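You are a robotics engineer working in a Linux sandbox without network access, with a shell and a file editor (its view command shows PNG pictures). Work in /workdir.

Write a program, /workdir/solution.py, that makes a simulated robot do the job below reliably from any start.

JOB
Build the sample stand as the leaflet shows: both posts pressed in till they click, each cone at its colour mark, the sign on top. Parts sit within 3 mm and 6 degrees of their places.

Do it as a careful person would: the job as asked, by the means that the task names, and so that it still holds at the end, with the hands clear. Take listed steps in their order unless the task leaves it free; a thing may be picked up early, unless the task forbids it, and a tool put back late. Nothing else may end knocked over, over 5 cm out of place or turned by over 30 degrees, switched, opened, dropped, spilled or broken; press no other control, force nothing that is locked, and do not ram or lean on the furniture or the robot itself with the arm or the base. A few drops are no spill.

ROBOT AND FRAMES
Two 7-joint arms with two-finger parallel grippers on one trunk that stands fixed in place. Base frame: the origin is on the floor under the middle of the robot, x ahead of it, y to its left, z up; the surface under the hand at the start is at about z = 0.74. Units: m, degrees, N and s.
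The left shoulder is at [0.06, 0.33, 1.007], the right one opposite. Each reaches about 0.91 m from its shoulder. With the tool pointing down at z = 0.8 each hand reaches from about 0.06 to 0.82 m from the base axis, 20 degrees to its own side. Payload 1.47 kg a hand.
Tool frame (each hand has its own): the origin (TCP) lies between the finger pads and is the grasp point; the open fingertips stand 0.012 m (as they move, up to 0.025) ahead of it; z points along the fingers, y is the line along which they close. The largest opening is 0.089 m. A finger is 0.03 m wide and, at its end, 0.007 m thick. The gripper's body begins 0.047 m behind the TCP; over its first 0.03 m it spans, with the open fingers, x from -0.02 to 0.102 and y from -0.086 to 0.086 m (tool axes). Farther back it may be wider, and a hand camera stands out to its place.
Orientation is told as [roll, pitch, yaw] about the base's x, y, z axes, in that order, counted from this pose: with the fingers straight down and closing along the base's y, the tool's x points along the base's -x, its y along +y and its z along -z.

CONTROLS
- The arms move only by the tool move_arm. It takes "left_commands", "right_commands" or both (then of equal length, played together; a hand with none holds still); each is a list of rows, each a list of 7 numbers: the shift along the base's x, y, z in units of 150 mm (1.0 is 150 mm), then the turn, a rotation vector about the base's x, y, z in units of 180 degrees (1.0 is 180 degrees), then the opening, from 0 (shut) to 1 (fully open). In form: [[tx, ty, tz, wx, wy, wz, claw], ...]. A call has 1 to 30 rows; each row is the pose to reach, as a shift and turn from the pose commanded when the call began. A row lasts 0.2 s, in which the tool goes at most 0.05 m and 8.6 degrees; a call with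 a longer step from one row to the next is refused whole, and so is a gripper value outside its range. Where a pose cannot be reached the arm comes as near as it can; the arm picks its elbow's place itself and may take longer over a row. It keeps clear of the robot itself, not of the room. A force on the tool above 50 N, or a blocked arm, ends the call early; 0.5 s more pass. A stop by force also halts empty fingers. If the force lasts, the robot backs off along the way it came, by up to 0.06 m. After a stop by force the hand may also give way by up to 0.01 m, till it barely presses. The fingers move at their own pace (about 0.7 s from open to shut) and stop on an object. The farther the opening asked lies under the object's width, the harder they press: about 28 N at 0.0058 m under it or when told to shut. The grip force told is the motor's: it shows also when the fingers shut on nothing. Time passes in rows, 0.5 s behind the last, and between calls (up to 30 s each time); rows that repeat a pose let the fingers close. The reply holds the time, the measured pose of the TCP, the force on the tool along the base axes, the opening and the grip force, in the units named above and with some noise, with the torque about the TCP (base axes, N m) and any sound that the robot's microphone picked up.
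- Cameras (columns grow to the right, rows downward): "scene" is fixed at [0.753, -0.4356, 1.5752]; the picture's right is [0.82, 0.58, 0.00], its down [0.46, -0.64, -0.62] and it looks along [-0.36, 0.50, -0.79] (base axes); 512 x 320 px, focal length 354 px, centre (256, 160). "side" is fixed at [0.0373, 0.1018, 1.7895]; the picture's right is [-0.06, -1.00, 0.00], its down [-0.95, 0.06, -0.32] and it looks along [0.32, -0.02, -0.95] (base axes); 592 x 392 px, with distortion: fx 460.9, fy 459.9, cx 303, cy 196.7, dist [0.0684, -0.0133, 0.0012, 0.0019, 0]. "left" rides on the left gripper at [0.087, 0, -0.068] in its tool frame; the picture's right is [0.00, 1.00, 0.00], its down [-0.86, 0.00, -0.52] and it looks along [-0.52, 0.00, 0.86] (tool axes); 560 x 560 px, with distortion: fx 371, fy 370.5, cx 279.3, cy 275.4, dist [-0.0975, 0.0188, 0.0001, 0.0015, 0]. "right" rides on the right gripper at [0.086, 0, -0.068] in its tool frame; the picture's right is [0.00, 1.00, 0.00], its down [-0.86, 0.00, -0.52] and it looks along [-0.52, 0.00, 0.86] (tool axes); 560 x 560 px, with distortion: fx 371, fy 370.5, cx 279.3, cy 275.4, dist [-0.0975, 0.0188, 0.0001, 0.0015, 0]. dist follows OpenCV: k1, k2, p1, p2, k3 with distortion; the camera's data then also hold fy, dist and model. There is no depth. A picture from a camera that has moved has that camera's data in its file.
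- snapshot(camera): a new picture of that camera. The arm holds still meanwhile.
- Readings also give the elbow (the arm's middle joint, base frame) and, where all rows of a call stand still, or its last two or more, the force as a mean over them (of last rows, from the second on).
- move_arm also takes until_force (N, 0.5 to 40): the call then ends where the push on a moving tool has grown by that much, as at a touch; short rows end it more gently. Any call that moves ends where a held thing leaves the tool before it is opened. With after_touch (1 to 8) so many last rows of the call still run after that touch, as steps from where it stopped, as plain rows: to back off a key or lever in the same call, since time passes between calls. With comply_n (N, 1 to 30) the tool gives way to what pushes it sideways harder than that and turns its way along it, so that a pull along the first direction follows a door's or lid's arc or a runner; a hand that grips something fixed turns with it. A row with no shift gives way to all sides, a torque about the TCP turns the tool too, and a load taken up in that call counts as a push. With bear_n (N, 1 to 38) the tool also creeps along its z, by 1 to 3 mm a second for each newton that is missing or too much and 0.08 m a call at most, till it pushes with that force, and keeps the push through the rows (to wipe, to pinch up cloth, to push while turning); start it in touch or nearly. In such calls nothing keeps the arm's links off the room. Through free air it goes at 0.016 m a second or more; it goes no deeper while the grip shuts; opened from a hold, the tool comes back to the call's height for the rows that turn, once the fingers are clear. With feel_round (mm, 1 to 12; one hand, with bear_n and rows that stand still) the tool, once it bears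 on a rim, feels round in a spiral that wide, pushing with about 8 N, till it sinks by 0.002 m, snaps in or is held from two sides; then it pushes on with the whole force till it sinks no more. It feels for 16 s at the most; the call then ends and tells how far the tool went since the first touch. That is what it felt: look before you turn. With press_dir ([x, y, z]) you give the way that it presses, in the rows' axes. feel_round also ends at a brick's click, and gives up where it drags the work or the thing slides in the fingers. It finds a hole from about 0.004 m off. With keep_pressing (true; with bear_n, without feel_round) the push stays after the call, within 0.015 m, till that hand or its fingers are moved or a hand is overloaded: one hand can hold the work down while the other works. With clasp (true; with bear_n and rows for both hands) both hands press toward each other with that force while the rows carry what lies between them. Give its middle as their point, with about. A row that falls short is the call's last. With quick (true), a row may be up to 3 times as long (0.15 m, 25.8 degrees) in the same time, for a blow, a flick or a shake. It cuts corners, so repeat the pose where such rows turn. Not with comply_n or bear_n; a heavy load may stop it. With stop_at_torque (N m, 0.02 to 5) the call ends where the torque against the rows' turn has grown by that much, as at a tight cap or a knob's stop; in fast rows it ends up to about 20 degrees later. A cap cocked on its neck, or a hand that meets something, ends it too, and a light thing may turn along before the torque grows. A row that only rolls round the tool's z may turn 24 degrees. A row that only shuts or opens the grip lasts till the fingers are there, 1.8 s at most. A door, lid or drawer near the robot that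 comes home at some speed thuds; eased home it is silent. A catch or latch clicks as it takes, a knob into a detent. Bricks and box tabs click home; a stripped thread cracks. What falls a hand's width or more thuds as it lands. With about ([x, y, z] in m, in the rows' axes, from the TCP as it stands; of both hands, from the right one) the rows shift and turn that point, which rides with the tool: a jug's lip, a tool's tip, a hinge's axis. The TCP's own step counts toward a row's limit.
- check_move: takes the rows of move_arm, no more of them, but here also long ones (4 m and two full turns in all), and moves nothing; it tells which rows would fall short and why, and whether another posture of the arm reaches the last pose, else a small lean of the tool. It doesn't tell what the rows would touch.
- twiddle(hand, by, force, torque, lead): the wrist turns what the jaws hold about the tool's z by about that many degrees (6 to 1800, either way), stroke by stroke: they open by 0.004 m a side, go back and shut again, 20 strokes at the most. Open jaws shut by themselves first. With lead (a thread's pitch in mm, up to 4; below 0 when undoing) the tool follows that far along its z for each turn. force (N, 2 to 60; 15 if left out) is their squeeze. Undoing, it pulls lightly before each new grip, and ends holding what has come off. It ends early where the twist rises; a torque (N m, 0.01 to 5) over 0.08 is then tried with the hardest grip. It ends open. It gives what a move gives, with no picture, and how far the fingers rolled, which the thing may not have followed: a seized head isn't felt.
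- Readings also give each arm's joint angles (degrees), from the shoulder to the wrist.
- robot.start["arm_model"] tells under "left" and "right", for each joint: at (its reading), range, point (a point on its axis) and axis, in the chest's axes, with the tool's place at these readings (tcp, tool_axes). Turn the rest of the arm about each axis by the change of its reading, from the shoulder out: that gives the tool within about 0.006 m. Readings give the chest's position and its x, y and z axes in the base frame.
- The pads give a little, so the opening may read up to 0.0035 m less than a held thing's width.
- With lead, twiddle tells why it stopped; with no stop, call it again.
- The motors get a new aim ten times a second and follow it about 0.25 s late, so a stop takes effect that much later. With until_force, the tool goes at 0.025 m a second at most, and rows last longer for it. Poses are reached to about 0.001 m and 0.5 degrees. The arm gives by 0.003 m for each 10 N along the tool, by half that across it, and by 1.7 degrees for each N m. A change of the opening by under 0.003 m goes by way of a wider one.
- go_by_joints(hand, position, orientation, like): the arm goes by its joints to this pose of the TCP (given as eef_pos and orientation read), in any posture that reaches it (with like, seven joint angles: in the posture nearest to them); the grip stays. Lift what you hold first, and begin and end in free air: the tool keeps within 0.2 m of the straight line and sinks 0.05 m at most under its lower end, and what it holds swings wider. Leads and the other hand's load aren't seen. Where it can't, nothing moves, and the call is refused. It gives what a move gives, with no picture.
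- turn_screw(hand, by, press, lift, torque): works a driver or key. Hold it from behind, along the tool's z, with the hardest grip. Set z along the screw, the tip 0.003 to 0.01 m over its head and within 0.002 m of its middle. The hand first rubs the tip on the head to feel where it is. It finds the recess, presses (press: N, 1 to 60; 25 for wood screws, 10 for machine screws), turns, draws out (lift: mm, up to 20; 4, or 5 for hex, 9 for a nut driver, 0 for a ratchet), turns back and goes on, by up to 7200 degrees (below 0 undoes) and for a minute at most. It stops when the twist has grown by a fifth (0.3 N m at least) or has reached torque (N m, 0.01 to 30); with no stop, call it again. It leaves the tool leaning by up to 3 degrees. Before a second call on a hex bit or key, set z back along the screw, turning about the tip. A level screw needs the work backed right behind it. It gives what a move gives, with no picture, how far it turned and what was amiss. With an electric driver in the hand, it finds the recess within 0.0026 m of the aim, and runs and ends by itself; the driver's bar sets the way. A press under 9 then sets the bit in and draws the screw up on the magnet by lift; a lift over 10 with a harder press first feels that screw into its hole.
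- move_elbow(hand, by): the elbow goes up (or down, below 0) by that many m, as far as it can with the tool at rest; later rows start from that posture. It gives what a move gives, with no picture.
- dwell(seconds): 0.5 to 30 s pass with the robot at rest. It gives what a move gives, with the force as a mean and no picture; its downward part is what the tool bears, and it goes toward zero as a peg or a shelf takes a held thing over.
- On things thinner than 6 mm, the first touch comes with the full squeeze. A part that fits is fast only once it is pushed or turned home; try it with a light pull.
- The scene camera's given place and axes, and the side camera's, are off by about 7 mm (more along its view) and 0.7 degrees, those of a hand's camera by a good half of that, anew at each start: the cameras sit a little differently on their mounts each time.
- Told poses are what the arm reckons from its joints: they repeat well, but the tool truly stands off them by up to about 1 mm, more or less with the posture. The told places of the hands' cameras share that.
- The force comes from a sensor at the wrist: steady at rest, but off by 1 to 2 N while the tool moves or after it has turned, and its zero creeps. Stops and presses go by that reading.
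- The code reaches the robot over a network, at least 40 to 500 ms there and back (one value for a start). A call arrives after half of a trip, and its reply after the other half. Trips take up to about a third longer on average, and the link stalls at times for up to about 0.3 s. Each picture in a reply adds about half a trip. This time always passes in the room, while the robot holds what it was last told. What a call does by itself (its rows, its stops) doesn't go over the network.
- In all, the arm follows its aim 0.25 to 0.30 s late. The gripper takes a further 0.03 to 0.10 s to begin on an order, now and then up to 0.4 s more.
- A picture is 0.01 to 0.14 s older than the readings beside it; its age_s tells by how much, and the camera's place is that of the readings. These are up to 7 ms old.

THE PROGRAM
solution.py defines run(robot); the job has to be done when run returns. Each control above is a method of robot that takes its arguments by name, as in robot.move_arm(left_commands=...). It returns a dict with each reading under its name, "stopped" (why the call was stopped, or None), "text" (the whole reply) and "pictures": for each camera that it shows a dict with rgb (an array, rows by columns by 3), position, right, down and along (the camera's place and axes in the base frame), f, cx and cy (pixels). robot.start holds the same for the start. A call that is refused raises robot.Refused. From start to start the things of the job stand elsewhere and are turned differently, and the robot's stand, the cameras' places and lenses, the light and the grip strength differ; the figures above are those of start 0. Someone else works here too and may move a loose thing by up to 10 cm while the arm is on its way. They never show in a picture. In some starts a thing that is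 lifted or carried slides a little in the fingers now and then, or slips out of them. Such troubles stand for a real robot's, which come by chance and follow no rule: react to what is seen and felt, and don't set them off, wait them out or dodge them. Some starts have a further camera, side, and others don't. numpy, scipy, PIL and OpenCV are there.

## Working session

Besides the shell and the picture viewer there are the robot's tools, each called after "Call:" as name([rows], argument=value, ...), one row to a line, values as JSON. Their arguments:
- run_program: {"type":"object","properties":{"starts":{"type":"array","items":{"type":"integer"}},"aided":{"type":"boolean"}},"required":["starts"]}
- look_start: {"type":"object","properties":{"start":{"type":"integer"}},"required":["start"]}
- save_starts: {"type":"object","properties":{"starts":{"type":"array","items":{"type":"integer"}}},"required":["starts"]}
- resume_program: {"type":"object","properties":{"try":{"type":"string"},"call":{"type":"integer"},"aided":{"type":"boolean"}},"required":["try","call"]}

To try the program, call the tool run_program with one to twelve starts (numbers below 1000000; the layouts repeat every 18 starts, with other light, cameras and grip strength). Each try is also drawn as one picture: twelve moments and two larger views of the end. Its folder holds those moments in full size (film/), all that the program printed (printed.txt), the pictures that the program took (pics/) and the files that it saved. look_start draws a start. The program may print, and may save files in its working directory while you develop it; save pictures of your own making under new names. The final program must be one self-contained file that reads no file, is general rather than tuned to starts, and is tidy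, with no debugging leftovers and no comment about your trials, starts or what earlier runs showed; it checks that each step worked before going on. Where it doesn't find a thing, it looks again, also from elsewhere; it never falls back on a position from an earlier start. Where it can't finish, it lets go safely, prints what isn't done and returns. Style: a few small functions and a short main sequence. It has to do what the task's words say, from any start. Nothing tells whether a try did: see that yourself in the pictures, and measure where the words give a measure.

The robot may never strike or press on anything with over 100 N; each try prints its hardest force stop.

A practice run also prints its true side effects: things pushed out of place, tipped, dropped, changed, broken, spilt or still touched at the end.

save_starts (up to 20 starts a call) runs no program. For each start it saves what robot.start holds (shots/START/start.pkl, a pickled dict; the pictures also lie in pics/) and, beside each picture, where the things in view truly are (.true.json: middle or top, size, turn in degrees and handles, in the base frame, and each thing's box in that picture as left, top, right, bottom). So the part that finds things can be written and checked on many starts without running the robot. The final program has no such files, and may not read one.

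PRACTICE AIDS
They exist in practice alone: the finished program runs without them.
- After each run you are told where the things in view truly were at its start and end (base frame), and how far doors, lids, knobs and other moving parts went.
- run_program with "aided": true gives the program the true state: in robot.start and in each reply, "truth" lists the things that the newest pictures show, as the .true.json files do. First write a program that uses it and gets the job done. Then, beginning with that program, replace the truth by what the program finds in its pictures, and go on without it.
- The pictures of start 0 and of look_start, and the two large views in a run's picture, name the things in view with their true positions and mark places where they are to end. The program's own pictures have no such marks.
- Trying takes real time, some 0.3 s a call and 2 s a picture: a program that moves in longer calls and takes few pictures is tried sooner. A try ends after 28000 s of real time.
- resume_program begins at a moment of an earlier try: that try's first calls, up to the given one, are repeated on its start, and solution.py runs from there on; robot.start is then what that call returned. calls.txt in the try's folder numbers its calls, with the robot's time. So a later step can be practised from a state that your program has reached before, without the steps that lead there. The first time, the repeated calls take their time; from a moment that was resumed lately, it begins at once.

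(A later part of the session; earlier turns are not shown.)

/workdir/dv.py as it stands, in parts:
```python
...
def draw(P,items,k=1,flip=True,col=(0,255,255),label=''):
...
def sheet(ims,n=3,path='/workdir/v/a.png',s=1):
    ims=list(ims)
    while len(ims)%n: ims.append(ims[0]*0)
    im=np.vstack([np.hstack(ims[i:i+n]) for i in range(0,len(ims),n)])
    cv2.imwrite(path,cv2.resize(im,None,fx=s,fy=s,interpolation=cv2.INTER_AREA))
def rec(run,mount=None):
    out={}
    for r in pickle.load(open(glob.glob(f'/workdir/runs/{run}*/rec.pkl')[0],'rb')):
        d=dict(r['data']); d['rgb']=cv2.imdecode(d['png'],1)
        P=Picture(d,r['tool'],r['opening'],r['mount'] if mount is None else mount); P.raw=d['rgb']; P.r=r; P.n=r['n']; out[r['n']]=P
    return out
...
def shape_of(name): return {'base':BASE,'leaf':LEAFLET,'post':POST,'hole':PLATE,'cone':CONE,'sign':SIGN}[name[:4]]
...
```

Call:
run_program(starts=[16,9,1,5,14,17])

```text
start 16: the program ran to its end; ended at 535 s after 294 calls; force stops 1, the hardest at 50 N; side effects: none; picture: runs/012_start16/film.png
truly, at the start (base frame, m): white hole plate middle [0.29, 0.16, 0.768], turned -90.0 degrees; red sample cone middle [0.471, -0.322, 0.79], turned 57.0 degrees; cream sample cone middle [0.385, -0.17, 0.802], turned -90.0 degrees; green sample cone middle [0.644, -0.108, 0.761], turned 108.0 degrees; header sign middle [0.29, -0.13, 0.778], turned -90.0 degrees; wooden post middle [0.405, 0.21, 0.835], turned -90.0 degrees; wooden post middle [0.495, 0.21, 0.835], turned -90.0 degrees; slate stand base middle [0.435, 0.02, 0.762], turned -90.0 degrees; sample kit board middle [0.405, 0.02, 0.754], turned -90.0 degrees; stand leaflet middle [0.71, 0.132, 0.873], turned -87.0 degrees
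truly, at the end (base frame, m): white hole plate middle [0.435, 0.02, 0.821], turned -90.0 degrees; red sample cone middle [0.436, 0.081, 0.822], turned -120.0 degrees; cream sample cone middle [0.435, 0.019, 0.822], turned -71.0 degrees; green sample cone middle [0.434, -0.041, 0.822], turned 23.0 degrees; header sign middle [0.434, 0.021, 0.933], turned -90.0 degrees; wooden post middle [0.435, 0.128, 0.84], turned -93.0 degrees; wooden post middle [0.435, -0.088, 0.84], turned -107.0 degrees; blue tape gun middle [0.399, 0.629, 0.769], turned 10.0 degrees
cone 3: it is no longer where it was
cone 3: it is no longer where it was
cone 3: it does not lie properly in the fingers
cone 3: it does not lie properly in the fingers
cone 3: it does not lie properly in the fingers
cone 3: it does not lie properly in the fingers
sign: it does not lie properly in the fingers
sign: it does not lie properly in the fingers
sign: it does not lie properly in the fingers
sign: it does not lie properly in the fingers
sign: it does not lie properly in the fingers
The stand is built.
calls 294 pictures 89 clock 535.4 cpu 64

start 9: the program ran to its end; ended at 450 s after 215 calls; force stops 0; side effects: none; picture: runs/012_start9/film.png
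truly, at the start (base frame, m): white hole plate middle [0.29, 0.06, 0.768], turned -90.0 degrees; red sample cone middle [0.5, -0.456, 0.761], turned -163.0 degrees; cream sample cone middle [0.344, -0.283, 0.802], turned -71.0 degrees; green sample cone middle [0.546, -0.264, 0.802], turned -121.0 degrees; header sign middle [0.29, -0.23, 0.778], turned -90.0 degrees; wooden post middle [0.405, 0.11, 0.835], turned -90.0 degrees; wooden post middle [0.495, 0.11, 0.835], turned -90.0 degrees; slate stand base middle [0.435, -0.08, 0.762], turned -90.0 degrees; sample kit board middle [0.405, -0.08, 0.754], turned -90.0 degrees
truly, at the end (base frame, m): white hole plate middle [0.435, -0.081, 0.821], turned -90.0 degrees; red sample cone middle [0.435, -0.018, 0.822], turned 171.0 degrees; cream sample cone middle [0.435, -0.08, 0.822], turned -46.0 degrees; green sample cone middle [0.435, -0.142, 0.822], turned -123.0 degrees; header sign middle [0.435, -0.079, 0.933], turned -90.0 degrees; wooden post middle [0.435, 0.028, 0.84], turned -103.0 degrees; wooden post middle [0.435, -0.188, 0.84], turned -102.0 degrees; blue tape gun middle [0.399, 0.529, 0.769], turned 10.0 degrees; address label middle [0.58, 0.665, 0.815], turned -90.0 degrees
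The stand is built.
calls 215 pictures 62 clock 449.5 cpu 50

start 1: the program ran to its end; ended at 451 s after 235 calls; force stops 0; side effects: none; picture: runs/012_start1/film.png
truly, at the start (base frame, m): white hole plate middle [0.29, 0.11, 0.768], turned -90.0 degrees; red sample cone middle [0.469, -0.361, 0.79], turned -24.0 degrees; cream sample cone middle [0.406, -0.26, 0.802], turned 36.0 degrees; green sample cone middle [0.557, -0.242, 0.802], turned -5.0 degrees; header sign middle [0.29, -0.18, 0.778], turned -90.0 degrees; wooden post middle [0.405, 0.16, 0.835], turned -90.0 degrees; wooden post middle [0.495, 0.16, 0.835], turned -90.0 degrees; slate stand base middle [0.435, -0.03, 0.762], turned -90.0 degrees; sample kit board middle [0.405, -0.03, 0.754], turned -90.0 degrees; stand leaflet middle [0.727, 0.079, 0.873], turned -85.0 degrees
truly, at the end (base frame, m): white hole plate middle [0.435, -0.03, 0.821], turned -90.0 degrees; red sample cone middle [0.435, 0.032, 0.822], turned 171.0 degrees; cream sample cone middle [0.435, -0.03, 0.822], turned -120.0 degrees; green sample cone middle [0.435, -0.091, 0.822], turned -10.0 degrees; header sign middle [0.435, -0.029, 0.933], turned -90.0 degrees; wooden post middle [0.435, 0.078, 0.84], turned -108.0 degrees; wooden post middle [0.435, -0.138, 0.84], turned -123.0 degrees; blue tape gun middle [0.399, 0.579, 0.769], turned 10.0 degrees; address label middle [0.58, 0.715, 0.815], turned -90.0 degrees
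cone 1: it is no longer where it was
The stand is built.
calls 235 pictures 67 clock 451.3 cpu 50

start 5: the program ran to its end; ended at 452 s after 217 calls; force stops 0; side effects: none; picture: runs/012_start5/film.png
truly, at the start (base frame, m): white hole plate middle [0.29, 0.11, 0.768], turned -90.0 degrees; red sample cone middle [0.463, -0.254, 0.802], turned 32.0 degrees; cream sample cone middle [0.385, -0.22, 0.802], turned -90.0 degrees; green sample cone middle [0.553, -0.233, 0.802], turned -75.0 degrees; header sign middle [0.29, -0.18, 0.778], turned -90.0 degrees; wooden post middle [0.405, 0.16, 0.835], turned -90.0 degrees; wooden post middle [0.495, 0.16, 0.835], turned -90.0 degrees; stand leaflet middle [0.741, -0.051, 0.873], turned -92.0 degrees; slate stand base middle [0.435, -0.03, 0.762], turned -90.0 degrees; sample kit board middle [0.405, -0.03, 0.754], turned -90.0 degrees
truly, at the end (base frame, m): white hole plate middle [0.436, -0.031, 0.821], turned -90.0 degrees; red sample cone middle [0.435, 0.031, 0.822], turned -101.0 degrees; cream sample cone middle [0.435, -0.03, 0.822], turned -92.0 degrees; green sample cone middle [0.435, -0.091, 0.822], turned -79.0 degrees; header sign middle [0.435, -0.029, 0.933], turned -90.0 degrees; wooden post middle [0.435, 0.078, 0.84], turned -100.0 degrees; wooden post middle [0.435, -0.138, 0.84], turned -104.0 degrees; blue tape gun middle [0.399, 0.579, 0.769], turned 10.0 degrees; address label middle [0.58, 0.715, 0.815], turned -90.0 degrees
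sign: it does not lie properly in the fingers
sign: it does not lie properly in the fingers
sign: it does not lie properly in the fingers
sign: it does not lie properly in the fingers
sign: it does not lie properly in the fingers
The stand is built.
calls 217 pictures 67 clock 451.5 cpu 44

start 14: the program ran to its end; ended at 532 s after 237 calls; force stops 0; side effects: st sign is still touched; picture: runs/012_start14/film.png
truly, at the start (base frame, m): white hole plate middle [0.29, 0.16, 0.768], turned -90.0 degrees; red sample cone middle [0.486, -0.366, 0.761], turned 121.0 degrees; cream sample cone middle [0.385, -0.17, 0.802], turned -90.0 degrees; green sample cone middle [0.57, -0.216, 0.802], turned -10.0 degrees; header sign middle [0.29, -0.13, 0.778], turned -90.0 degrees; wooden post middle [0.405, 0.21, 0.835], turned -90.0 degrees; wooden post middle [0.495, 0.21, 0.835], turned -90.0 degrees; slate stand base middle [0.435, 0.02, 0.762], turned -90.0 degrees; sample kit board middle [0.405, 0.02, 0.754], turned -90.0 degrees
truly, at the end (base frame, m): white hole plate middle [0.435, 0.02, 0.821], turned -90.0 degrees; red sample cone middle [0.436, 0.082, 0.822], turned 75.0 degrees; cream sample cone middle [0.435, 0.021, 0.822], turned -63.0 degrees; green sample cone middle [0.436, -0.041, 0.822], turned -5.0 degrees; header sign middle [0.356, -0.005, 0.957], turned -93.0 degrees; wooden post middle [0.435, 0.128, 0.84], turned -89.0 degrees; wooden post middle [0.435, -0.088, 0.84], turned -95.0 degrees; slate stand base middle [0.435, 0.02, 0.762], turned -90.0 degrees; sample kit board middle [0.405, 0.02, 0.754], turned -90.0 degrees; blue tape gun middle [0.399, 0.629, 0.769], turned 10.0 degrees; stand leaflet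 middle [0.758, 0.088, 0.873], turned -87.0 degrees
sign: it does not lie properly in the fingers
 1001, in fit_in
    measure_stand(cell, check_load(arm))
                        ~~~~~~~~~~^^^^^
  File "solution.py", line 946, in check_load
    sighting = track_held(picture, arm.part.shape, arm.part.pose)
  File "solution.py", line 1124, in g
    try: r = f(*a, **k)
             ~^^^^^^^^^
  File "solution.py", line 431, in track_held
    slid = search([picture], shape, swung, grid(0.021, 15, tool[:3, ::2].T[:2]), 5, 5)
  File "solution.py", line 374, in search
    score, in_view = np.sum([picture.scores(shape, frame, shifts, blur) for picture in pictures], 0)
                             ~~~~~~~~~~~~~~^^^^^^^^^^^^^^^^^^^^^^^^^^^^
  File "solution.py", line 302, in scores
    directions = np.rint(np.arctan2(normals[some, 1], normals[some, 0]) * 8 / np.pi).astype(int) % 8
                                    ~~~~~~~^^^^^^^^^
IndexError: index 0 is out of bounds for axis 0 with size 0

calls 237 pictures 70 clock 531.2 cpu 69

start 17: the program ran to its end; ended at 465 s after 229 calls; force stops 0; side effects: none; picture: runs/012_start17/film.png
truly, at the start (base frame, m): white hole plate middle [0.29, 0.16, 0.768], turned -90.0 degrees; red sample cone middle [0.465, -0.358, 0.761], turned -4.0 degrees; cream sample cone middle [0.443, -0.17, 0.802], turned -152.0 degrees; green sample cone middle [0.593, -0.208, 0.79], turned 94.0 degrees; header sign middle [0.29, -0.13, 0.778], turned -90.0 degrees; wooden post middle [0.405, 0.21, 0.835], turned -90.0 degrees; wooden post middle [0.495, 0.21, 0.835], turned -90.0 degrees; slate stand base middle [0.435, 0.02, 0.762], turned -90.0 degrees; sample kit board middle [0.405, 0.02, 0.754], turned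 -90.0 degrees; stand leaflet middle [0.751, 0.035, 0.873], turned -86.0 degrees
truly, at the end (base frame, m): white hole plate middle [0.434, 0.021, 0.821], turned -90.0 degrees; red sample cone middle [0.433, 0.082, 0.822], turned 114.0 degrees; cream sample cone middle [0.432, 0.021, 0.822], turned -169.0 degrees; green sample cone middle [0.433, -0.041, 0.822], turned 96.0 degrees; header sign middle [0.433, 0.019, 0.933], turned -90.0 degrees; wooden post middle [0.434, 0.128, 0.84], turned -94.0 degrees; wooden post middle [0.433, -0.088, 0.84], turned -107.0 degrees; blue tape gun middle [0.399, 0.629, 0.769], turned 10.0 degrees
sign: it does not lie properly in the fingers
sign: it does not lie properly in the fingers
The stand is built.
calls 229 pictures 67 clock 465.4 cpu 66
```

```bash
cd /workdir; for s in 5 14 16 17; do echo == $s; sed -n '/mount =========== sign/,$p' runs/012_start$s/log.txt | grep -A1 "picture" | grep -B1 "track_held" | grep -v "^--" | sed 's/ [0-9]*s cpu[0-9]*\]/]/; s/track_held -> SIGN//' | paste - - | cut -c1-170 | head -4; done
```

```text
== 5
[182]   picture 55	[182]  (0.2930,-0.1549,0.8034) tilt21.2 yaw91.7 share 0.44 views 0.4 moved(tool) [26.9  1.8 15. ] [-4.9 20.5 -0.7]
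[183]   picture 56	[183]  (0.2928,-0.1582,0.8039) tilt17.8 yaw91.3 share 0.44 views 0.4 moved(tool) [23.6  1.6 14.6] [-5.5 16.8 -0.4]
[184]   picture 57	[184]  (0.2929,-0.1582,0.8041) tilt17.7 yaw91.4 share 0.44 views 0.4 moved(tool) [23.5  1.6 14.4] [-5.4 16.7 -0.5]
[185]   picture 58	[185]  (0.2922,-0.1819,0.8184) tilt0.2 yaw89.5 share 0.44 views 0.4 moved(tool) [-0.1  1.2  0.1] [-0.1 -0.3  0.4]
== 14
[201]   picture 59	[201]  (0.2890,-0.1143,0.8027) tilt11.0 yaw90.1 share 0.50 views 0.4 moved(tool) [15.3 -0.2 17.1] [ -1.6 -10.9  -0.5]
[204]   picture 60	[204]  (0.3525,0.0275,0.9883) tilt6.6 yaw90.0 share 0.55 views 0.3 moved(tool) [ 10.9  -3.1 -18.5] [5.5 3.5 0.5]
[206]   picture 61	[206]  (0.4358,0.0109,0.9658) tilt7.1 yaw89.3 share 0.71 views 0.3 moved(tool) [-10.    1.7   0.8] [-3.9  6.5  0.5]
[233]   picture 68	[233]  (0.4263,0.0003,0.9664) tilt15.5 yaw90.7 share 0.50 views 0.4 moved(tool) [ 0.2 -1.2 -0. ] [0.4 0.  0.3]
== 16
[258]   picture 77	[258]  (0.2937,-0.1299,0.8250) tilt6.6 yaw90.5 share 0.40 views 0.4 moved(tool) [-3.1  1.5 -9.9] [-6.4 -1.5 -0.2]
[259]   picture 78	[259]  (0.2937,-0.1299,0.8255) tilt6.7 yaw90.5 share 0.40 views 0.4 moved(tool) [ -3.1   1.5 -10.4] [-6.5 -1.5 -0.2]
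[260]   picture 79	[260]  (0.2936,-0.1299,0.8246) tilt6.6 yaw90.5 share 0.40 views 0.4 moved(tool) [-3.1  1.4 -9.6] [-6.4 -1.5 -0.2]
[261]   picture 80	[261]  (0.2936,-0.1299,0.8253) tilt6.6 yaw90.5 share 0.39 views 0.4 moved(tool) [ -3.1   1.4 -10.3] [-6.5 -1.5 -0.2]
== 17
[212]   picture 62	[212]  (0.2903,-0.1097,0.8037) tilt14.4 yaw88.7 share 0.47 views 0.4 moved(tool) [18.5 -1.4 18.7] [ 4.1 13.8  0.7]
[213]   picture 63	[213]  (0.2903,-0.1099,0.8001) tilt8.9 yaw90.7 share 0.50 views 0.4 moved(tool) [18.3 -1.4 22.4] [ 3.5 -8.2 -0.4]
[214]   picture 64	[214]  (0.2930,-0.1265,0.8229) tilt1.5 yaw90.2 share 0.61 views 0.3 moved(tool) [ 1.8  1.3 -0.6] [-1.4  0.5 -0.3]
[217]   picture 65	[217]  (0.3541,0.0211,0.9683) tilt0.5 yaw89.4 share 0.65 views 0.3 moved(tool) [-1.  -0.3  0.2] [ 0.  -0.4  0.3]
```

```bash
cd /workdir && cat > t22.py <<'E'
from dv import *
ims=[]
for a in sys.argv[2:]:
    run,n=a.split(':'); P=rec(run)[int(n)]; sh=shape_of(sys.argv[1])
    ims.append(draw(P,[(sh,P.r['tool']@P.r['load'])] if P.r['load'] is not None else [(shape_of(a),T) for a,T,_ in P.r['known'] if a[:4]==sys.argv[1]],label=a))
sheet(ims,min(3,len(ims)),s=0.9)
E
python t22.py sign 012_start5:54 012_start5:55 012_start16:77 012_start14:59 012_start17:62 012_start17:65
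```

```text
(no output)
```

View /workdir/v/a.png

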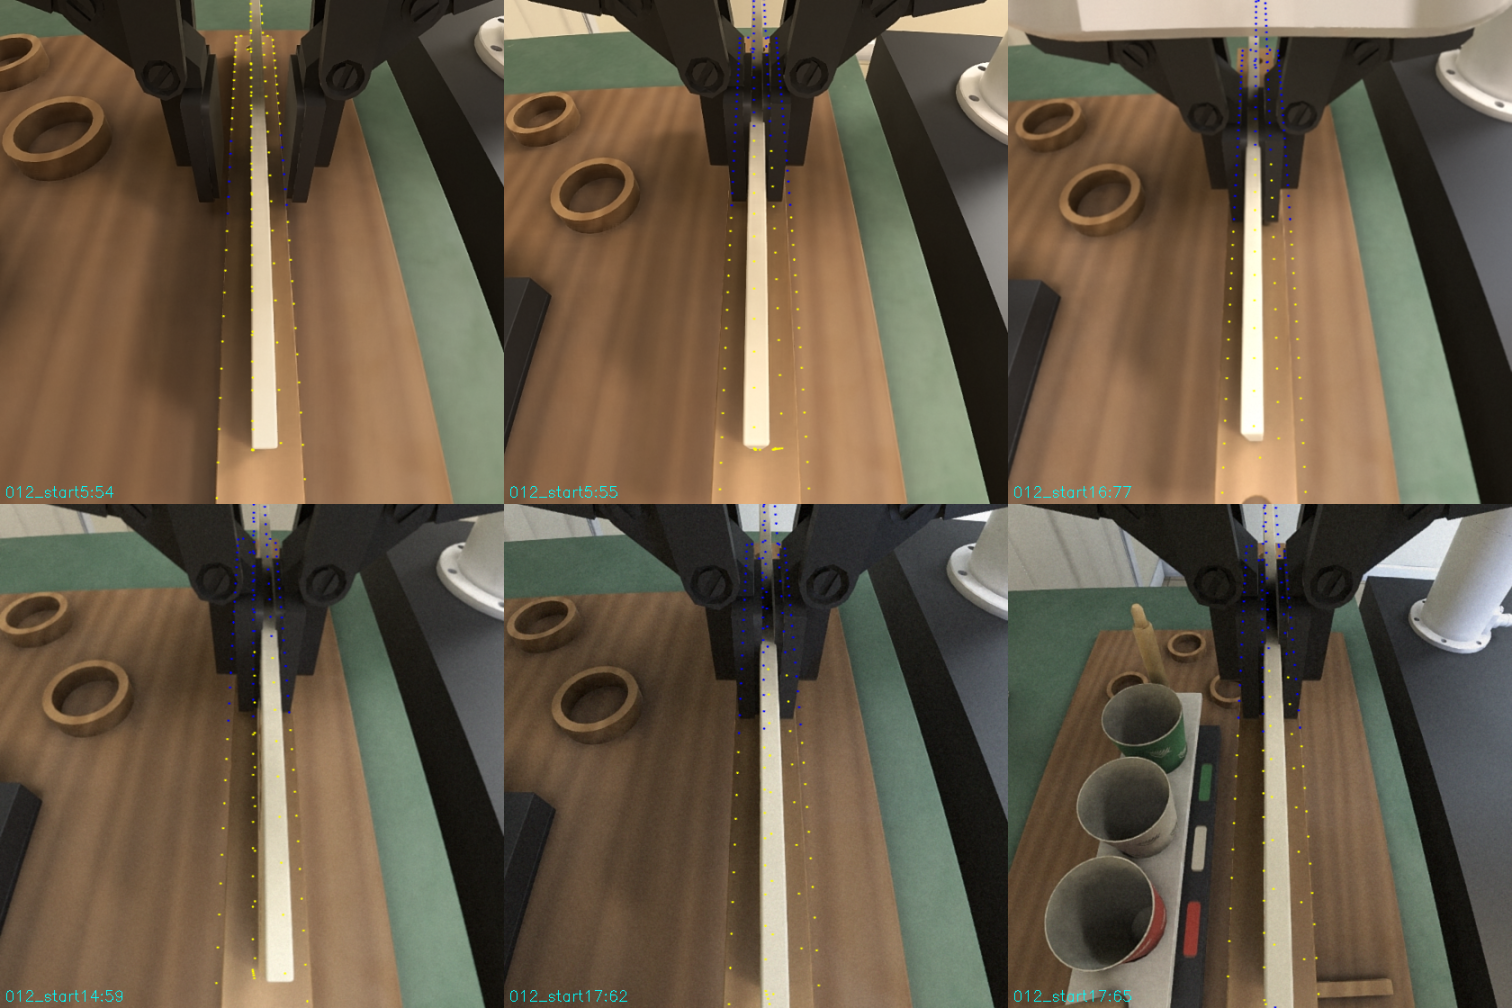

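```bash
cd /workdir && cat src/a_geometry.py src/b_vision.py
```

```text
"""Builds the sample stand: posts into the base, then the hole plate, the cones and the sign.

Every part is found by fitting its known shape to the edges in the hand cameras' pictures.
Poses are 4 x 4 matrices; lengths are in m and angles in degrees.
"""
from collections import namedtuple
from functools import lru_cache
from itertools import cycle, product

import cv2
import numpy as np
from scipy.optimize import least_squares
from scipy.spatial.transform import Rotation

inv, norm = np.linalg.inv, np.linalg.norm

TABLE = 0.740
BOARD = TABLE + 0.012
FULL_OPENING = 0.0888


class Trouble(Exception):
    """A step that did not work out."""


# ---------------------------------------------------------------- poses

def pose(shift=(0, 0, 0), turn=(0, 0, 0)):
    """A pose from a shift and a rotation vector."""
    result = np.eye(4)
    result[:3, :3] = cv2.Rodrigues(np.radians(np.asarray(turn, float)))[0]
    result[:3, 3] = shift
    return result


def yawed(angle):
    return pose(turn=(0, 0, angle))


def turn_of(frame):
    return Rotation.from_matrix(frame[:3, :3]).as_rotvec(degrees=True)


def apply(frame, points):
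    return np.asarray(points) @ frame[:3, :3].T + frame[:3, 3]


def nudged(frame, step):
    """The frame shifted by step[:3] and turned about its origin by step[3:], in the outer axes."""
    result = pose(turn=step[3:]) @ frame
    result[:3, 3] = frame[:3, 3] + step[:3]
    return result


def raised(frame, height):
    return pose((0, 0, height)) @ frame


def backed(tool, distance):
    return tool @ pose((0, 0, -distance))


def apart(frame, other):
    return norm((frame - other)[:3, 3])


def unit(vectors):
    return vectors / np.maximum(norm(vectors, axis=-1, keepdims=True), 1e-12)


def lean_of(direction):
    """The shortest turn from straight up to this direction, as a rotation vector."""
    return unit(np.cross((0, 0, 1), direction)) * np.degrees(np.arccos(np.clip(direction[2], -1, 1)))


def levelled(frame):
    """The frame set upright if it is nearly so."""
    lean = lean_of(frame[:3, 2])
    return nudged(frame, np.r_[0, 0, 0, -lean]) if norm(lean) < 3 else frame


def grid(reach, count, axes=np.eye(3)[:2]):
    return np.array(list(product(np.linspace(-reach, reach, count), repeat=len(axes)))) @ axes


DOWN = pose(turn=(0, 180, 0))


# ---------------------------------------------------------------- shapes

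def rectangle(x, y, z):
    return np.array([(x[0], y[0], z), (x[1], y[0], z), (x[1], y[1], z), (x[0], y[1], z)], float)


def circle(radius, z, x=0.0, sides=32):
    angles = np.linspace(0, 2 * np.pi, sides, endpoint=False)
    return np.c_[x + radius * np.cos(angles), radius * np.sin(angles), np.full(sides, z)]


def block(length, width, low, high):
    return [rectangle((-length / 2, length / 2), (-width / 2, width / 2), z) for z in (low, high)]


class Shape:
    """Convex solids, each a stack of level polygons, and outlines that lie on their top faces."""

    def __init__(self, solids, outlines=(), spacing=0.002):
        self.planes, lines, up = [], [], np.array([0, 0, 1.0])
        for rings in solids:
            count = len(rings[0])
            sides = [unit(np.cross(np.roll(low, -1, 0) - low, high - low)) for low, high in zip(rings, rings[1:])]
            normals = np.vstack([*sides, -up, up])
            self.planes.append((normals, (np.vstack(rings) @ normals.T).max(0)))
            faces = [np.tile(-up, (count, 1)), *sides, np.tile(up, (count, 1))]
            for k, ring in enumerate(rings):
                lines += zip(ring, np.roll(ring, -1, 0), faces[k], faces[k + 1], [k in (0, len(sides))] * count)
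            for low, high, side in zip(rings, rings[1:], sides):
                lines += zip(low, high, side, np.roll(side, 1, 0), [count == 4] * count)
        for ring in outlines:
            lines += [(a, b, up, up, True) for a, b in zip(ring, np.roll(ring, -1, 0))]
        samples = []
        for a, b, *faces in lines:
            count = max(1, round(norm(b - a) / spacing))
            samples += [(a + (b - a) * (k + 0.5) / count, b - a, *faces) for k in range(count)]
        self.points, tangents, *faces, self.sharp = map(np.array, zip(*samples))
        self.tangents = unit(tangents)
        self.faces = [(normals, np.sum(normals * self.points, 1)) for normals in faces]
        self.long_axis = np.ptp(self.points, axis=0).argmax()
        self.lengthwise = abs(self.tangents[:, self.long_axis]) > 0.99
        cores = [np.linspace(rings[0].mean(0), rings[-1].mean(0), 7)[1:-1] for rings in solids]
        self.cloud = np.vstack([self.points[np.unique(np.rint(self.points / 0.006), axis=0, return_index=True)[1]], *cores])

    def distance(self, points):
        """How far the points lie outside the shape, at least; below zero inside."""
        return np.min([(points @ normals.T - offsets).max(-1) for normals, offsets in self.planes], 0)

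    def hides(self, points, eye, margin=-0.0004):
        """Which of the points the shape hides from the eye."""
        hidden = np.zeros(len(points), bool)
        for normals, offsets in self.planes:
            rate = (eye - points) @ normals.T + 1e-12
            crossing = (offsets + margin - points @ normals.T) / rate
            hidden |= np.where(rate < 0, crossing, 0).max(1) < np.where(rate > 0, crossing, 1).min(1)
        return hidden

    def edges(self, eye, count):
        """The numbers of about so many points on the edges that the eye sees."""
        front_a, front_b = (normals @ eye > offsets for normals, offsets in self.faces)
        shown = np.flatnonzero((front_a != front_b) | (front_a & self.sharp))
        shown = shown[::max(1, len(shown) // count)]
        return shown[~self.hides(self.points[shown], eye)] if len(self.planes) > 1 else shown


Body = namedtuple("Body", "shape pose")


def lowest(body):
    return apply(body.pose, body.shape.cloud)[:, 2].min()


def clearance(body, others, enough=0.03):
    """About how far a body is from the nearest of the others; below zero where they overlap."""
    own, least = apply(body.pose, body.shape.cloud), enough
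    for other in others:
        theirs = apply(other.pose, other.shape.cloud)
        for points, solid, corners in ((own, other, theirs), (theirs, body, own)):
            near = points[np.all((points > corners.min(0) - enough) & (points < corners.max(0) + enough), 1)]
            least = solid.shape.distance(apply(inv(solid.pose), near)).min(initial=least)
    return least


def post_solids(x=0.0, z=0.0):
    """Peg, collar, shaft and pin, from their radii and heights."""
    return [[circle(radius, z + height, x, 24) for radius, height in profile] for profile in (
        ((0.0048, -0.0815), (0.006, -0.0785), (0.006, -0.0675)),
        ((0.011, -0.0675), (0.011, -0.0225)),
        ((0.0065, -0.0225), (0.0065, 0.0655), (0.0053, 0.0675)),
        ((0.0037, 0.0675), (0.0037, 0.0785), (0.0025, 0.0815)))]


POST_PLACES, CONE_PLACES = (0.108, -0.108), (0, -0.062, 0.062)  # along the base
POST_LEVEL, PLATE_LEVEL, CONE_LEVEL, SIGN_LEVEL = 0.0775, 0.059, 0.060, 0.171  # over the middle of the base
SLAB = block(0.256, 0.080, -0.01, 0.01)
MARKS = [rectangle((x - 0.0195, x + 0.0195), (-0.036, -0.026), 0.01) for x in CONE_PLACES]
BASE = Shape([SLAB], MARKS + [circle(0.0063, 0.01, x) for x in POST_PLACES])
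POST = Shape(post_solids())
HOLES = [circle(0.023, 0.004, x) for x in CONE_PLACES]
PLATE = Shape([block(0.248, 0.058, -0.004, 0.004)], HOLES + [circle(0.007, 0.004, x) for x in POST_PLACES])
FRAME = [SLAB] + [solid for x in POST_PLACES for solid in post_solids(x, POST_LEVEL)[1:]]
BASE_WITH_POSTS = Shape(FRAME, MARKS)
BASE_WITH_PLATE = Shape(FRAME + [block(0.248, 0.058, PLATE_LEVEL - 0.004, PLATE_LEVEL + 0.004)],
                        MARKS + [hole + (0, 0, PLATE_LEVEL) for hole in HOLES])
CONE = Shape([(circle(0.0163, -0.05, sides=64), circle(0.0275, 0.05, sides=64))], [circle(0.0263, 0.05, sides=64)])
SIGN = Shape([block(0.248, 0.022, -0.026, -0.014), block(0.180, 0.0043, -0.014, 0.026)],
             [circle(0.004, -0.014, x, 16) for x in POST_PLACES])
LEAFLET = Shape([(rectangle((-0.21, 0.21), (-0.0965, 0.0965), -0.1325), rectangle((-0.21, 0.21), (0.064, 0.066), 0.1325))],
                spacing=0.005)


def finger_solids(opening):
    """The fingers and their links, in the tool's axes; the tips move ahead as they close."""
    tip, solids = np.sqrt(0.055 ** 2 - (opening / 2 - 0.009) ** 2) - 0.030, []
    for side in (-1, 1):
        def section(half_width, thickness, z):
            return rectangle((-half_width, half_width), sorted((side * opening / 2, side * (opening / 2 + thickness))), z)
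        solids += [(section(0.015, 0.015, tip - 0.035), section(0.015, 0.007, tip)),
                   (section(0.02, 0.045, -0.06), section(0.017, 0.03, tip - 0.035))]
    return solids


@lru_cache(maxsize=None)
def hand_shape(millimetres):
    """The fingers at this opening, with the gripper's body, the camera and the wrist."""
    camera = [rectangle((0.02, 0.102), (-0.025, 0.025), z) for z in (-0.11, -0.05)]
    wrist = [circle(0.07, z, sides=12) for z in (-0.32, -0.17)]
    body = [block(0.04, 0.16, -0.077, -0.05), block(0.08, 0.11, -0.17, -0.07)]
    return Shape(finger_solids(millimetres / 1000) + body + [camera, wrist], spacing=0.004)


def hand(tool, opening):
    return Body(hand_shape(round(opening * 1000)), tool)


# ---------------------------------------------------------------- seeing

Sighting = namedtuple("Sighting", "pose share views")  # share of the edges borne out; how many whole views they make
UNMOVED = (0.0015, 0.0015, 0.0007, 0.2, 0.2, 0.5)  # how far a pose may be off: shift and turn
RESTING = (0.006, 0.006, 0.004, 1, 1, 3)
FALLEN = (0.006, 0.006, 0.006, 5, 5, 5)


class Picture:
    """A hand camera's picture, with the camera's pose and the hand's own outline."""

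    def __init__(self, data, tool, opening, mount):
        self.rgb = cv2.GaussianBlur(np.asarray(data["rgb"], np.float32), (0, 0), 0.8)
        self.focal = np.array([data["f"], data.get("fy", data["f"])])
        self.centre = np.array([data["cx"], data["cy"]])
        self.lens = data.get("dist", np.zeros(5))
        axes = Rotation.from_matrix(np.transpose([data["right"], data["down"], data["along"]]))
        self.told = pose(data["position"], axes.as_rotvec(degrees=True))
        self.camera = self.told @ mount
        self.fingers = Body(Shape(finger_solids(opening), spacing=0.05), tool)
        self.maps = {}

    def project(self, points):
        """Pixels of points that are given in the camera's axes."""
        depth = np.maximum(points[..., 2], 1e-3)
        x, y = points[..., 0] / depth, points[..., 1] / depth
        k1, k2, p1, p2, _ = self.lens
        r2 = np.minimum(x * x + y * y, 2)
        radial = 1 + r2 * (k1 + k2 * r2)
        bent = np.stack([x * radial + 2 * p1 * x * y + p2 * (r2 + 2 * x * x),
                         y * radial + 2 * p2 * x * y + p1 * (r2 + 2 * y * y)], -1)
        return bent * self.focal + self.centre

    def pixels(self, points):
        return self.project(apply(inv(self.camera), points))

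    def shows(self, points, screens=()):
        """Which points lie in the picture and not behind the fingers or one of the screening bodies."""
        pixels = self.pixels(points)
        shown = np.all((pixels > 3) & (pixels < np.array(self.rgb.shape[1::-1]) - 4), 1)
        for body, margin in [(self.fingers, 0.002)] + [(screen, 0.0005) for screen in screens]:
            own = inv(body.pose)
            shown[shown] = ~body.shape.hides(apply(own, points[shown]), apply(own, self.camera[:3, 3]), margin)
        return shown

    def colours(self, pixels):
        places = np.float32(pixels).reshape(len(pixels), -1, 2)
        found = cv2.remap(self.rgb, places, None, cv2.INTER_LINEAR, borderMode=cv2.BORDER_REPLICATE)
        return found.reshape(*pixels.shape[:-1], 3)

    def outline(self, shape, frame, count=400):
        """The numbers of a shape's edge points that face the camera, their pixels and the edges' normals there."""
        seen = inv(self.camera) @ frame
        shown = shape.edges(inv(seen)[:3, 3], count)
        pixels = self.project(apply(seen, shape.points[shown]))
        along = unit(self.project(apply(seen, shape.points[shown] + 1e-4 * shape.tangents[shown])) - pixels)
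        return shown, pixels, along[:, ::-1] * (1, -1)

    def nearness(self, blur):
        """For 8 directions, how near each pixel is to an edge across that direction, less the clutter around."""
        if blur not in self.maps:
            tone = 60 * np.sqrt(self.rgb + 10)
            dx, dy = cv2.Sobel(tone, -1, 1, 0), cv2.Sobel(tone, -1, 0, 1)
            edges = cv2.Canny(np.int16(dx), np.int16(dy), 40, 80, L2gradient=True) > 0
            doubled = np.sum((dx + 1j * dy) ** 2, 2)
            maps = []
            for k in range(8):
                aligned = edges & (abs(np.angle(doubled * np.exp(-1j * k * np.pi / 4))) < 0.65)
                near = np.exp(-(cv2.distanceTransform(np.uint8(~aligned), cv2.DIST_L2, 3) / blur) ** 2)
                maps.append(np.pad(near - 0.6 * cv2.blur(near, (51, 51)), 1))
            self.maps[blur] = np.array(maps)
        return self.maps[blur]

    def scores(self, shape, frame, shifts, blur):
        """For each shift of the frame, how well the shape's edges lie on the picture's, and the share in view."""
        maps = self.nearness(blur)
        shown, _, normals = self.outline(shape, frame, 100)
        some = np.linspace(0, len(shown) - 1, 80).astype(int)
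        directions = np.rint(np.arctan2(normals[some, 1], normals[some, 0]) * 8 / np.pi).astype(int) % 8
        seen = apply(inv(self.camera) @ frame, shape.points[shown[some]]) + (shifts @ self.camera[:3, :3])[:, None]
        pixels = np.rint(self.project(seen) + 1).astype(int).clip(0, np.array(maps.shape[:0:-1]) - 1)
        found = maps[directions, pixels[..., 1], pixels[..., 0]]
        return found.mean(1), (found != 0).mean(1)

    def match(self, shape, frame, reach, screens=()):
        """For each edge point in view: its number, the picture's clearest edge within reach, its normal and strength."""
        outline = self.outline(shape, frame)
        in_view = self.shows(apply(frame, shape.points[outline[0]]), screens)
        shown, pixels, normals = (column[in_view] for column in outline)
        if not len(shown):
            return shown, pixels, normals, np.zeros(0)
        offsets = np.arange(-reach - 1.5, reach + 1.6, 0.5)
        lines = pixels[:, None] + offsets[:, None] * normals[:, None]
        along = normals[:, None, ::-1] * (1, -1)
        left, middle, right = (np.sqrt(self.colours(lines + k * along) + 10) for k in (-1, 0, 1))
        profile = (left + middle + right) / 3
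        slope = norm(profile[:, 2:] - profile[:, :-2], axis=2)
        skew = norm(right - left, axis=2)[:, 2:-2] / 2
        before, peak, after = slope[:, :-2], slope[:, 1:-1], slope[:, 2:]
        clear = (peak >= before) & (peak > after) & (peak > 0.12) & (skew < 0.5 * peak)
        worth = clear * np.sqrt(peak) * np.exp(-(offsets[2:-2] / reach) ** 2)
        best = (np.arange(len(shown)), worth.argmax(1))
        fine = 0.25 * (before - after)[best] / np.minimum((before - 2 * peak + after)[best], -1e-6)
        found = pixels + (offsets[2:-2][best[1]] + fine.clip(-0.25, 0.25))[:, None] * normals
        return shown, found, normals, clear[best] * np.minimum(1, peak[best] / 0.4)


def align(pictures, shape, frame, spread, screens, pivot, reaches):
    """Moves the shape onto the pictures' edges; gives its pose, and which edge points show and are borne out."""
    spread, unknown, own = np.asarray(spread, float), np.zeros(6), inv(pivot) @ frame

    def moved(guess):
        return pivot @ pose(*np.split(guess * spread, 2)) @ own

    def misfit(guess):
        return np.concatenate([np.sum((picture.pixels(apply(moved(guess), shape.points[shown])) - found) * normals, 1)
                               for picture, (shown, found, normals, _) in zip(pictures, matches)])

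    for reach in reaches:
        matches = [picture.match(shape, moved(unknown), reach, screens) for picture in pictures]
        strength = np.concatenate([match[3] for match in matches])
        weight = strength * min(1, 50 * len(pictures) / (strength.sum() + 1))  # neighbouring points err together
        for _ in range(3):
            errors = misfit(unknown)
            slopes = np.transpose([(misfit(unknown + step) - errors) / 1e-3 for step in 1e-3 * np.eye(6)])
            weighted = slopes.T * weight / (1 + (errors / (0.25 * reach)) ** 2) ** 2
            unknown -= np.linalg.solve(weighted @ slopes + np.eye(6), weighted @ errors + unknown)
    return moved(unknown), np.concatenate([match[0] for match in matches]), strength * (abs(misfit(unknown)) < 1.2)


def fit(pictures, shape, frame, spread=RESTING, screens=(), pivot=None):
    """The shape's best pose very near this frame; the spread of its shift and turn is given in the pivot's axes."""
    pivot = pose(frame[:3, 3]) if pivot is None else pivot
    frame, shown, borne = align(pictures, shape, frame, spread, screens, pivot, (6, 4, 3, 2, 2))
    if len(pictures) > 1:  # each picture may be off by a little of its own
        singly = [align([picture], shape, frame, [0.0002] * 3 + [0.01] * 3, screens, pivot, (3, 2))[1:] for picture in pictures]
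        shown, borne = map(np.concatenate, zip(*singly))
    lengthwise = shape.lengthwise[shown]
    share = np.sqrt(np.prod([(borne[edges].sum() + 3) / (edges.sum() + 5) for edges in (lengthwise, ~lengthwise)]))
    return Sighting(frame, share, len(shown) / np.mean([len(picture.outline(shape, frame)[0]) + 1 for picture in pictures]))


def clearest(sightings):
    return max(sightings, key=lambda sighting: sighting.share, default=None)


def search(pictures, shape, frames, shifts, blur, keep):
    """The few best and unlike poses, with their scores, that the frames give with these shifts."""
    ranked, best = [], []
    for frame in frames:
        score, in_view = np.sum([picture.scores(shape, frame, shifts, blur) for picture in pictures], 0)
        score /= np.sqrt(np.maximum(in_view, 0.7))
        ranked.append((score.max(), pose(shifts[score.argmax()]) @ frame))
    for score, frame in sorted(ranked, key=lambda entry: -entry[0]):
        if len(best) < keep and all(apart(frame, other) > 0.012 or norm(frame - other) > 0.4 for _, other in best):
            best.append((score, frame))
    return best


def sweep(pictures, shape, rests, levels, screens, keep):
    """Rough poses of a shape that rests anywhere in view, in one of these ways and at about one of these levels."""
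    cells = np.array(list(product(np.arange(0.2, 0.85, 0.08), np.arange(-0.64, 0.65, 0.08), levels)))
    cells = [cell for cell in cells if any(norm(cell - picture.camera[:3, 3]) < 0.6
                                           and picture.shows(cell + grid(0.04, 2), screens).any() for picture in pictures)]
    rough = search(pictures, shape, [pose(cell) @ rest for cell in cells for rest in rests], grid(0.036, 10), 6, 2 * keep)
    return [frame for _, frame in rough if any(picture.shows(frame[None, :3, 3], screens).any() for picture in pictures)][:keep]


def find_standing(pictures, shape, rests, screens):
    """Sightings of a shape that stands anywhere on the table or on the board."""
    shifts = np.vstack([grid(0.008, 7) + (0, 0, height) for height in (-0.008, 0.004)])
    likely = [search(pictures, shape, [nudged(frame, (0, 0, 0, 0, 0, turn)) for turn in np.arange(-4.5, 5, 1.5)], shifts, 2.5, 1)[0]
              for frame in sweep(pictures, shape, rests, [TABLE + 0.008], screens, 40)]
    return [fit(pictures, shape, frame, RESTING, screens) for _, frame in sorted(likely, key=lambda entry: -entry[0])[:8]]


def settle(pictures, shape, frame, eye):
    """From a pose that looks about right from the eye, climbs to the score and pose that suit all the pictures best."""
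    ray = unit(frame[:3, 3] - eye)
    for step, blur in ((12, 6), (8, 4), (4, 3), (2, 2.5)):
        shifts = (np.linspace(-3, 3, 13)[:, None, None] * ray + grid(0.6, 3)).reshape(-1, 3) * step / 1000
        length = frame[:3, shape.long_axis]
        for axis in (unit(np.cross(length, ray)), length, 0.3 * ray):
            frames = [nudged(frame, np.r_[0, 0, 0, k * step * axis]) for k in (0, -1, 1, -2, 2)]
            score, frame = search(pictures, shape, frames, shifts, blur, 1)[0]
    return score, frame


def find_fallen(pictures, shape, rests, screens):
    """Sightings of a shape that lies anywhere, also aslant or on other things."""
    likely = [settle(pictures, shape, frame, picture.camera[:3, 3]) for picture in pictures[-2:]
              for frame in sweep([picture], shape, rests, TABLE + np.arange(0.01, 0.18, 0.04), screens, 12)]
    return [fit(pictures, shape, frame, FALLEN, screens) for _, frame in sorted(likely, key=lambda entry: -entry[0])[:8]]


def track(pictures, shape, frame, screens=(), spread=UNMOVED):
    """The shape's best pose within about a centimetre and a few degrees of this frame."""
    frames = [nudged(frame, (0, 0, 0, 0, 0, turn)) for turn in (0, -2, 2, -4, 4)]
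    _, nearby = search(pictures, shape, frames, grid(0.012, 17), 3, 1)[0]
    here, there = fit(pictures, shape, frame, spread, screens), fit(pictures, shape, nearby, RESTING, screens)
    return there if there.share > here.share + 0.05 else here


def track_held(picture, shape, frame):
    """The best pose near this frame of a shape between the pads, where it may have slid, swung or rocked."""
    tool = picture.fingers.pose
    swung = [tool @ pose(turn=(rock, swing, 0)) @ inv(tool) @ frame for rock in (0, -5, 5) for swing in np.arange(-30, 31, 2)]
    slid = search([picture], shape, swung, grid(0.021, 15, tool[:3, ::2].T[:2]), 5, 5)
    here = fit([picture], shape, frame, (0.0015, 0.001, 0.001, 0.5, 1, 0.7), pivot=tool)
    there = clearest(fit([picture], shape, start, (0.004, 0.002, 0.004, 3, 3, 2), pivot=tool)
                     for start in [frame] + [start for _, start in slid])
    return there if there.share > here.share + 0.05 else here


def calibrate(pictures, sightings):
    """From sightings of the base from several sides: the camera's offset from its told pose, and the base's pose."""
    spread = np.array([[0.005] * 3 + [0.4] * 3, [0.02, 0.02, 0.002, 0.1, 0.1, 3]] + [[0.0005] * 3 + [0.12] * 3] * len(pictures))
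    start = raised(levelled(sightings[0].pose), BOARD + 0.01 - sightings[0].pose[2, 3])
    points = [BASE.cloud[picture.shows(apply(sighting.pose, BASE.cloud))][::8] for picture, sighting in zip(pictures, sightings)]
    seen = [picture.pixels(apply(sighting.pose, some)) for picture, sighting, some in zip(pictures, sightings, points)]

    def misfit(guess):
        mount, base, *slips = guess.reshape(-1, 6) * spread
        errors = [picture.project(apply(inv(nudged(picture.told, slip) @ pose(mount[:3], mount[3:]))
                                        @ nudged(start, base), some)) - pixels
                  for picture, slip, some, pixels in zip(pictures, slips, points, seen)]
        return np.r_[guess, np.concatenate(errors).ravel()]

    mount, base, *_ = least_squares(misfit, np.zeros(spread.size), loss="soft_l1", f_scale=2).x.reshape(-1, 6) * spread
    return pose(mount[:3], mount[3:]), nudged(start, base)


def tint(pictures, points, normals, screens=()):
    """The hue of a surface, from green (below zero) to red; None if too little of it faces the cameras."""
    colours = []
    for picture in pictures:
        facing = np.sum(unit(picture.camera[:3, 3] - points) * normals, 1) > 0.15
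        shown = points[facing & picture.shows(points, screens)]
        colours += list(picture.colours(picture.pixels(shown))) if len(shown) else []
    return np.median([np.log((red + 5) / (green + 5)) for red, green, _ in colours]) if len(colours) >= 10 else None
```

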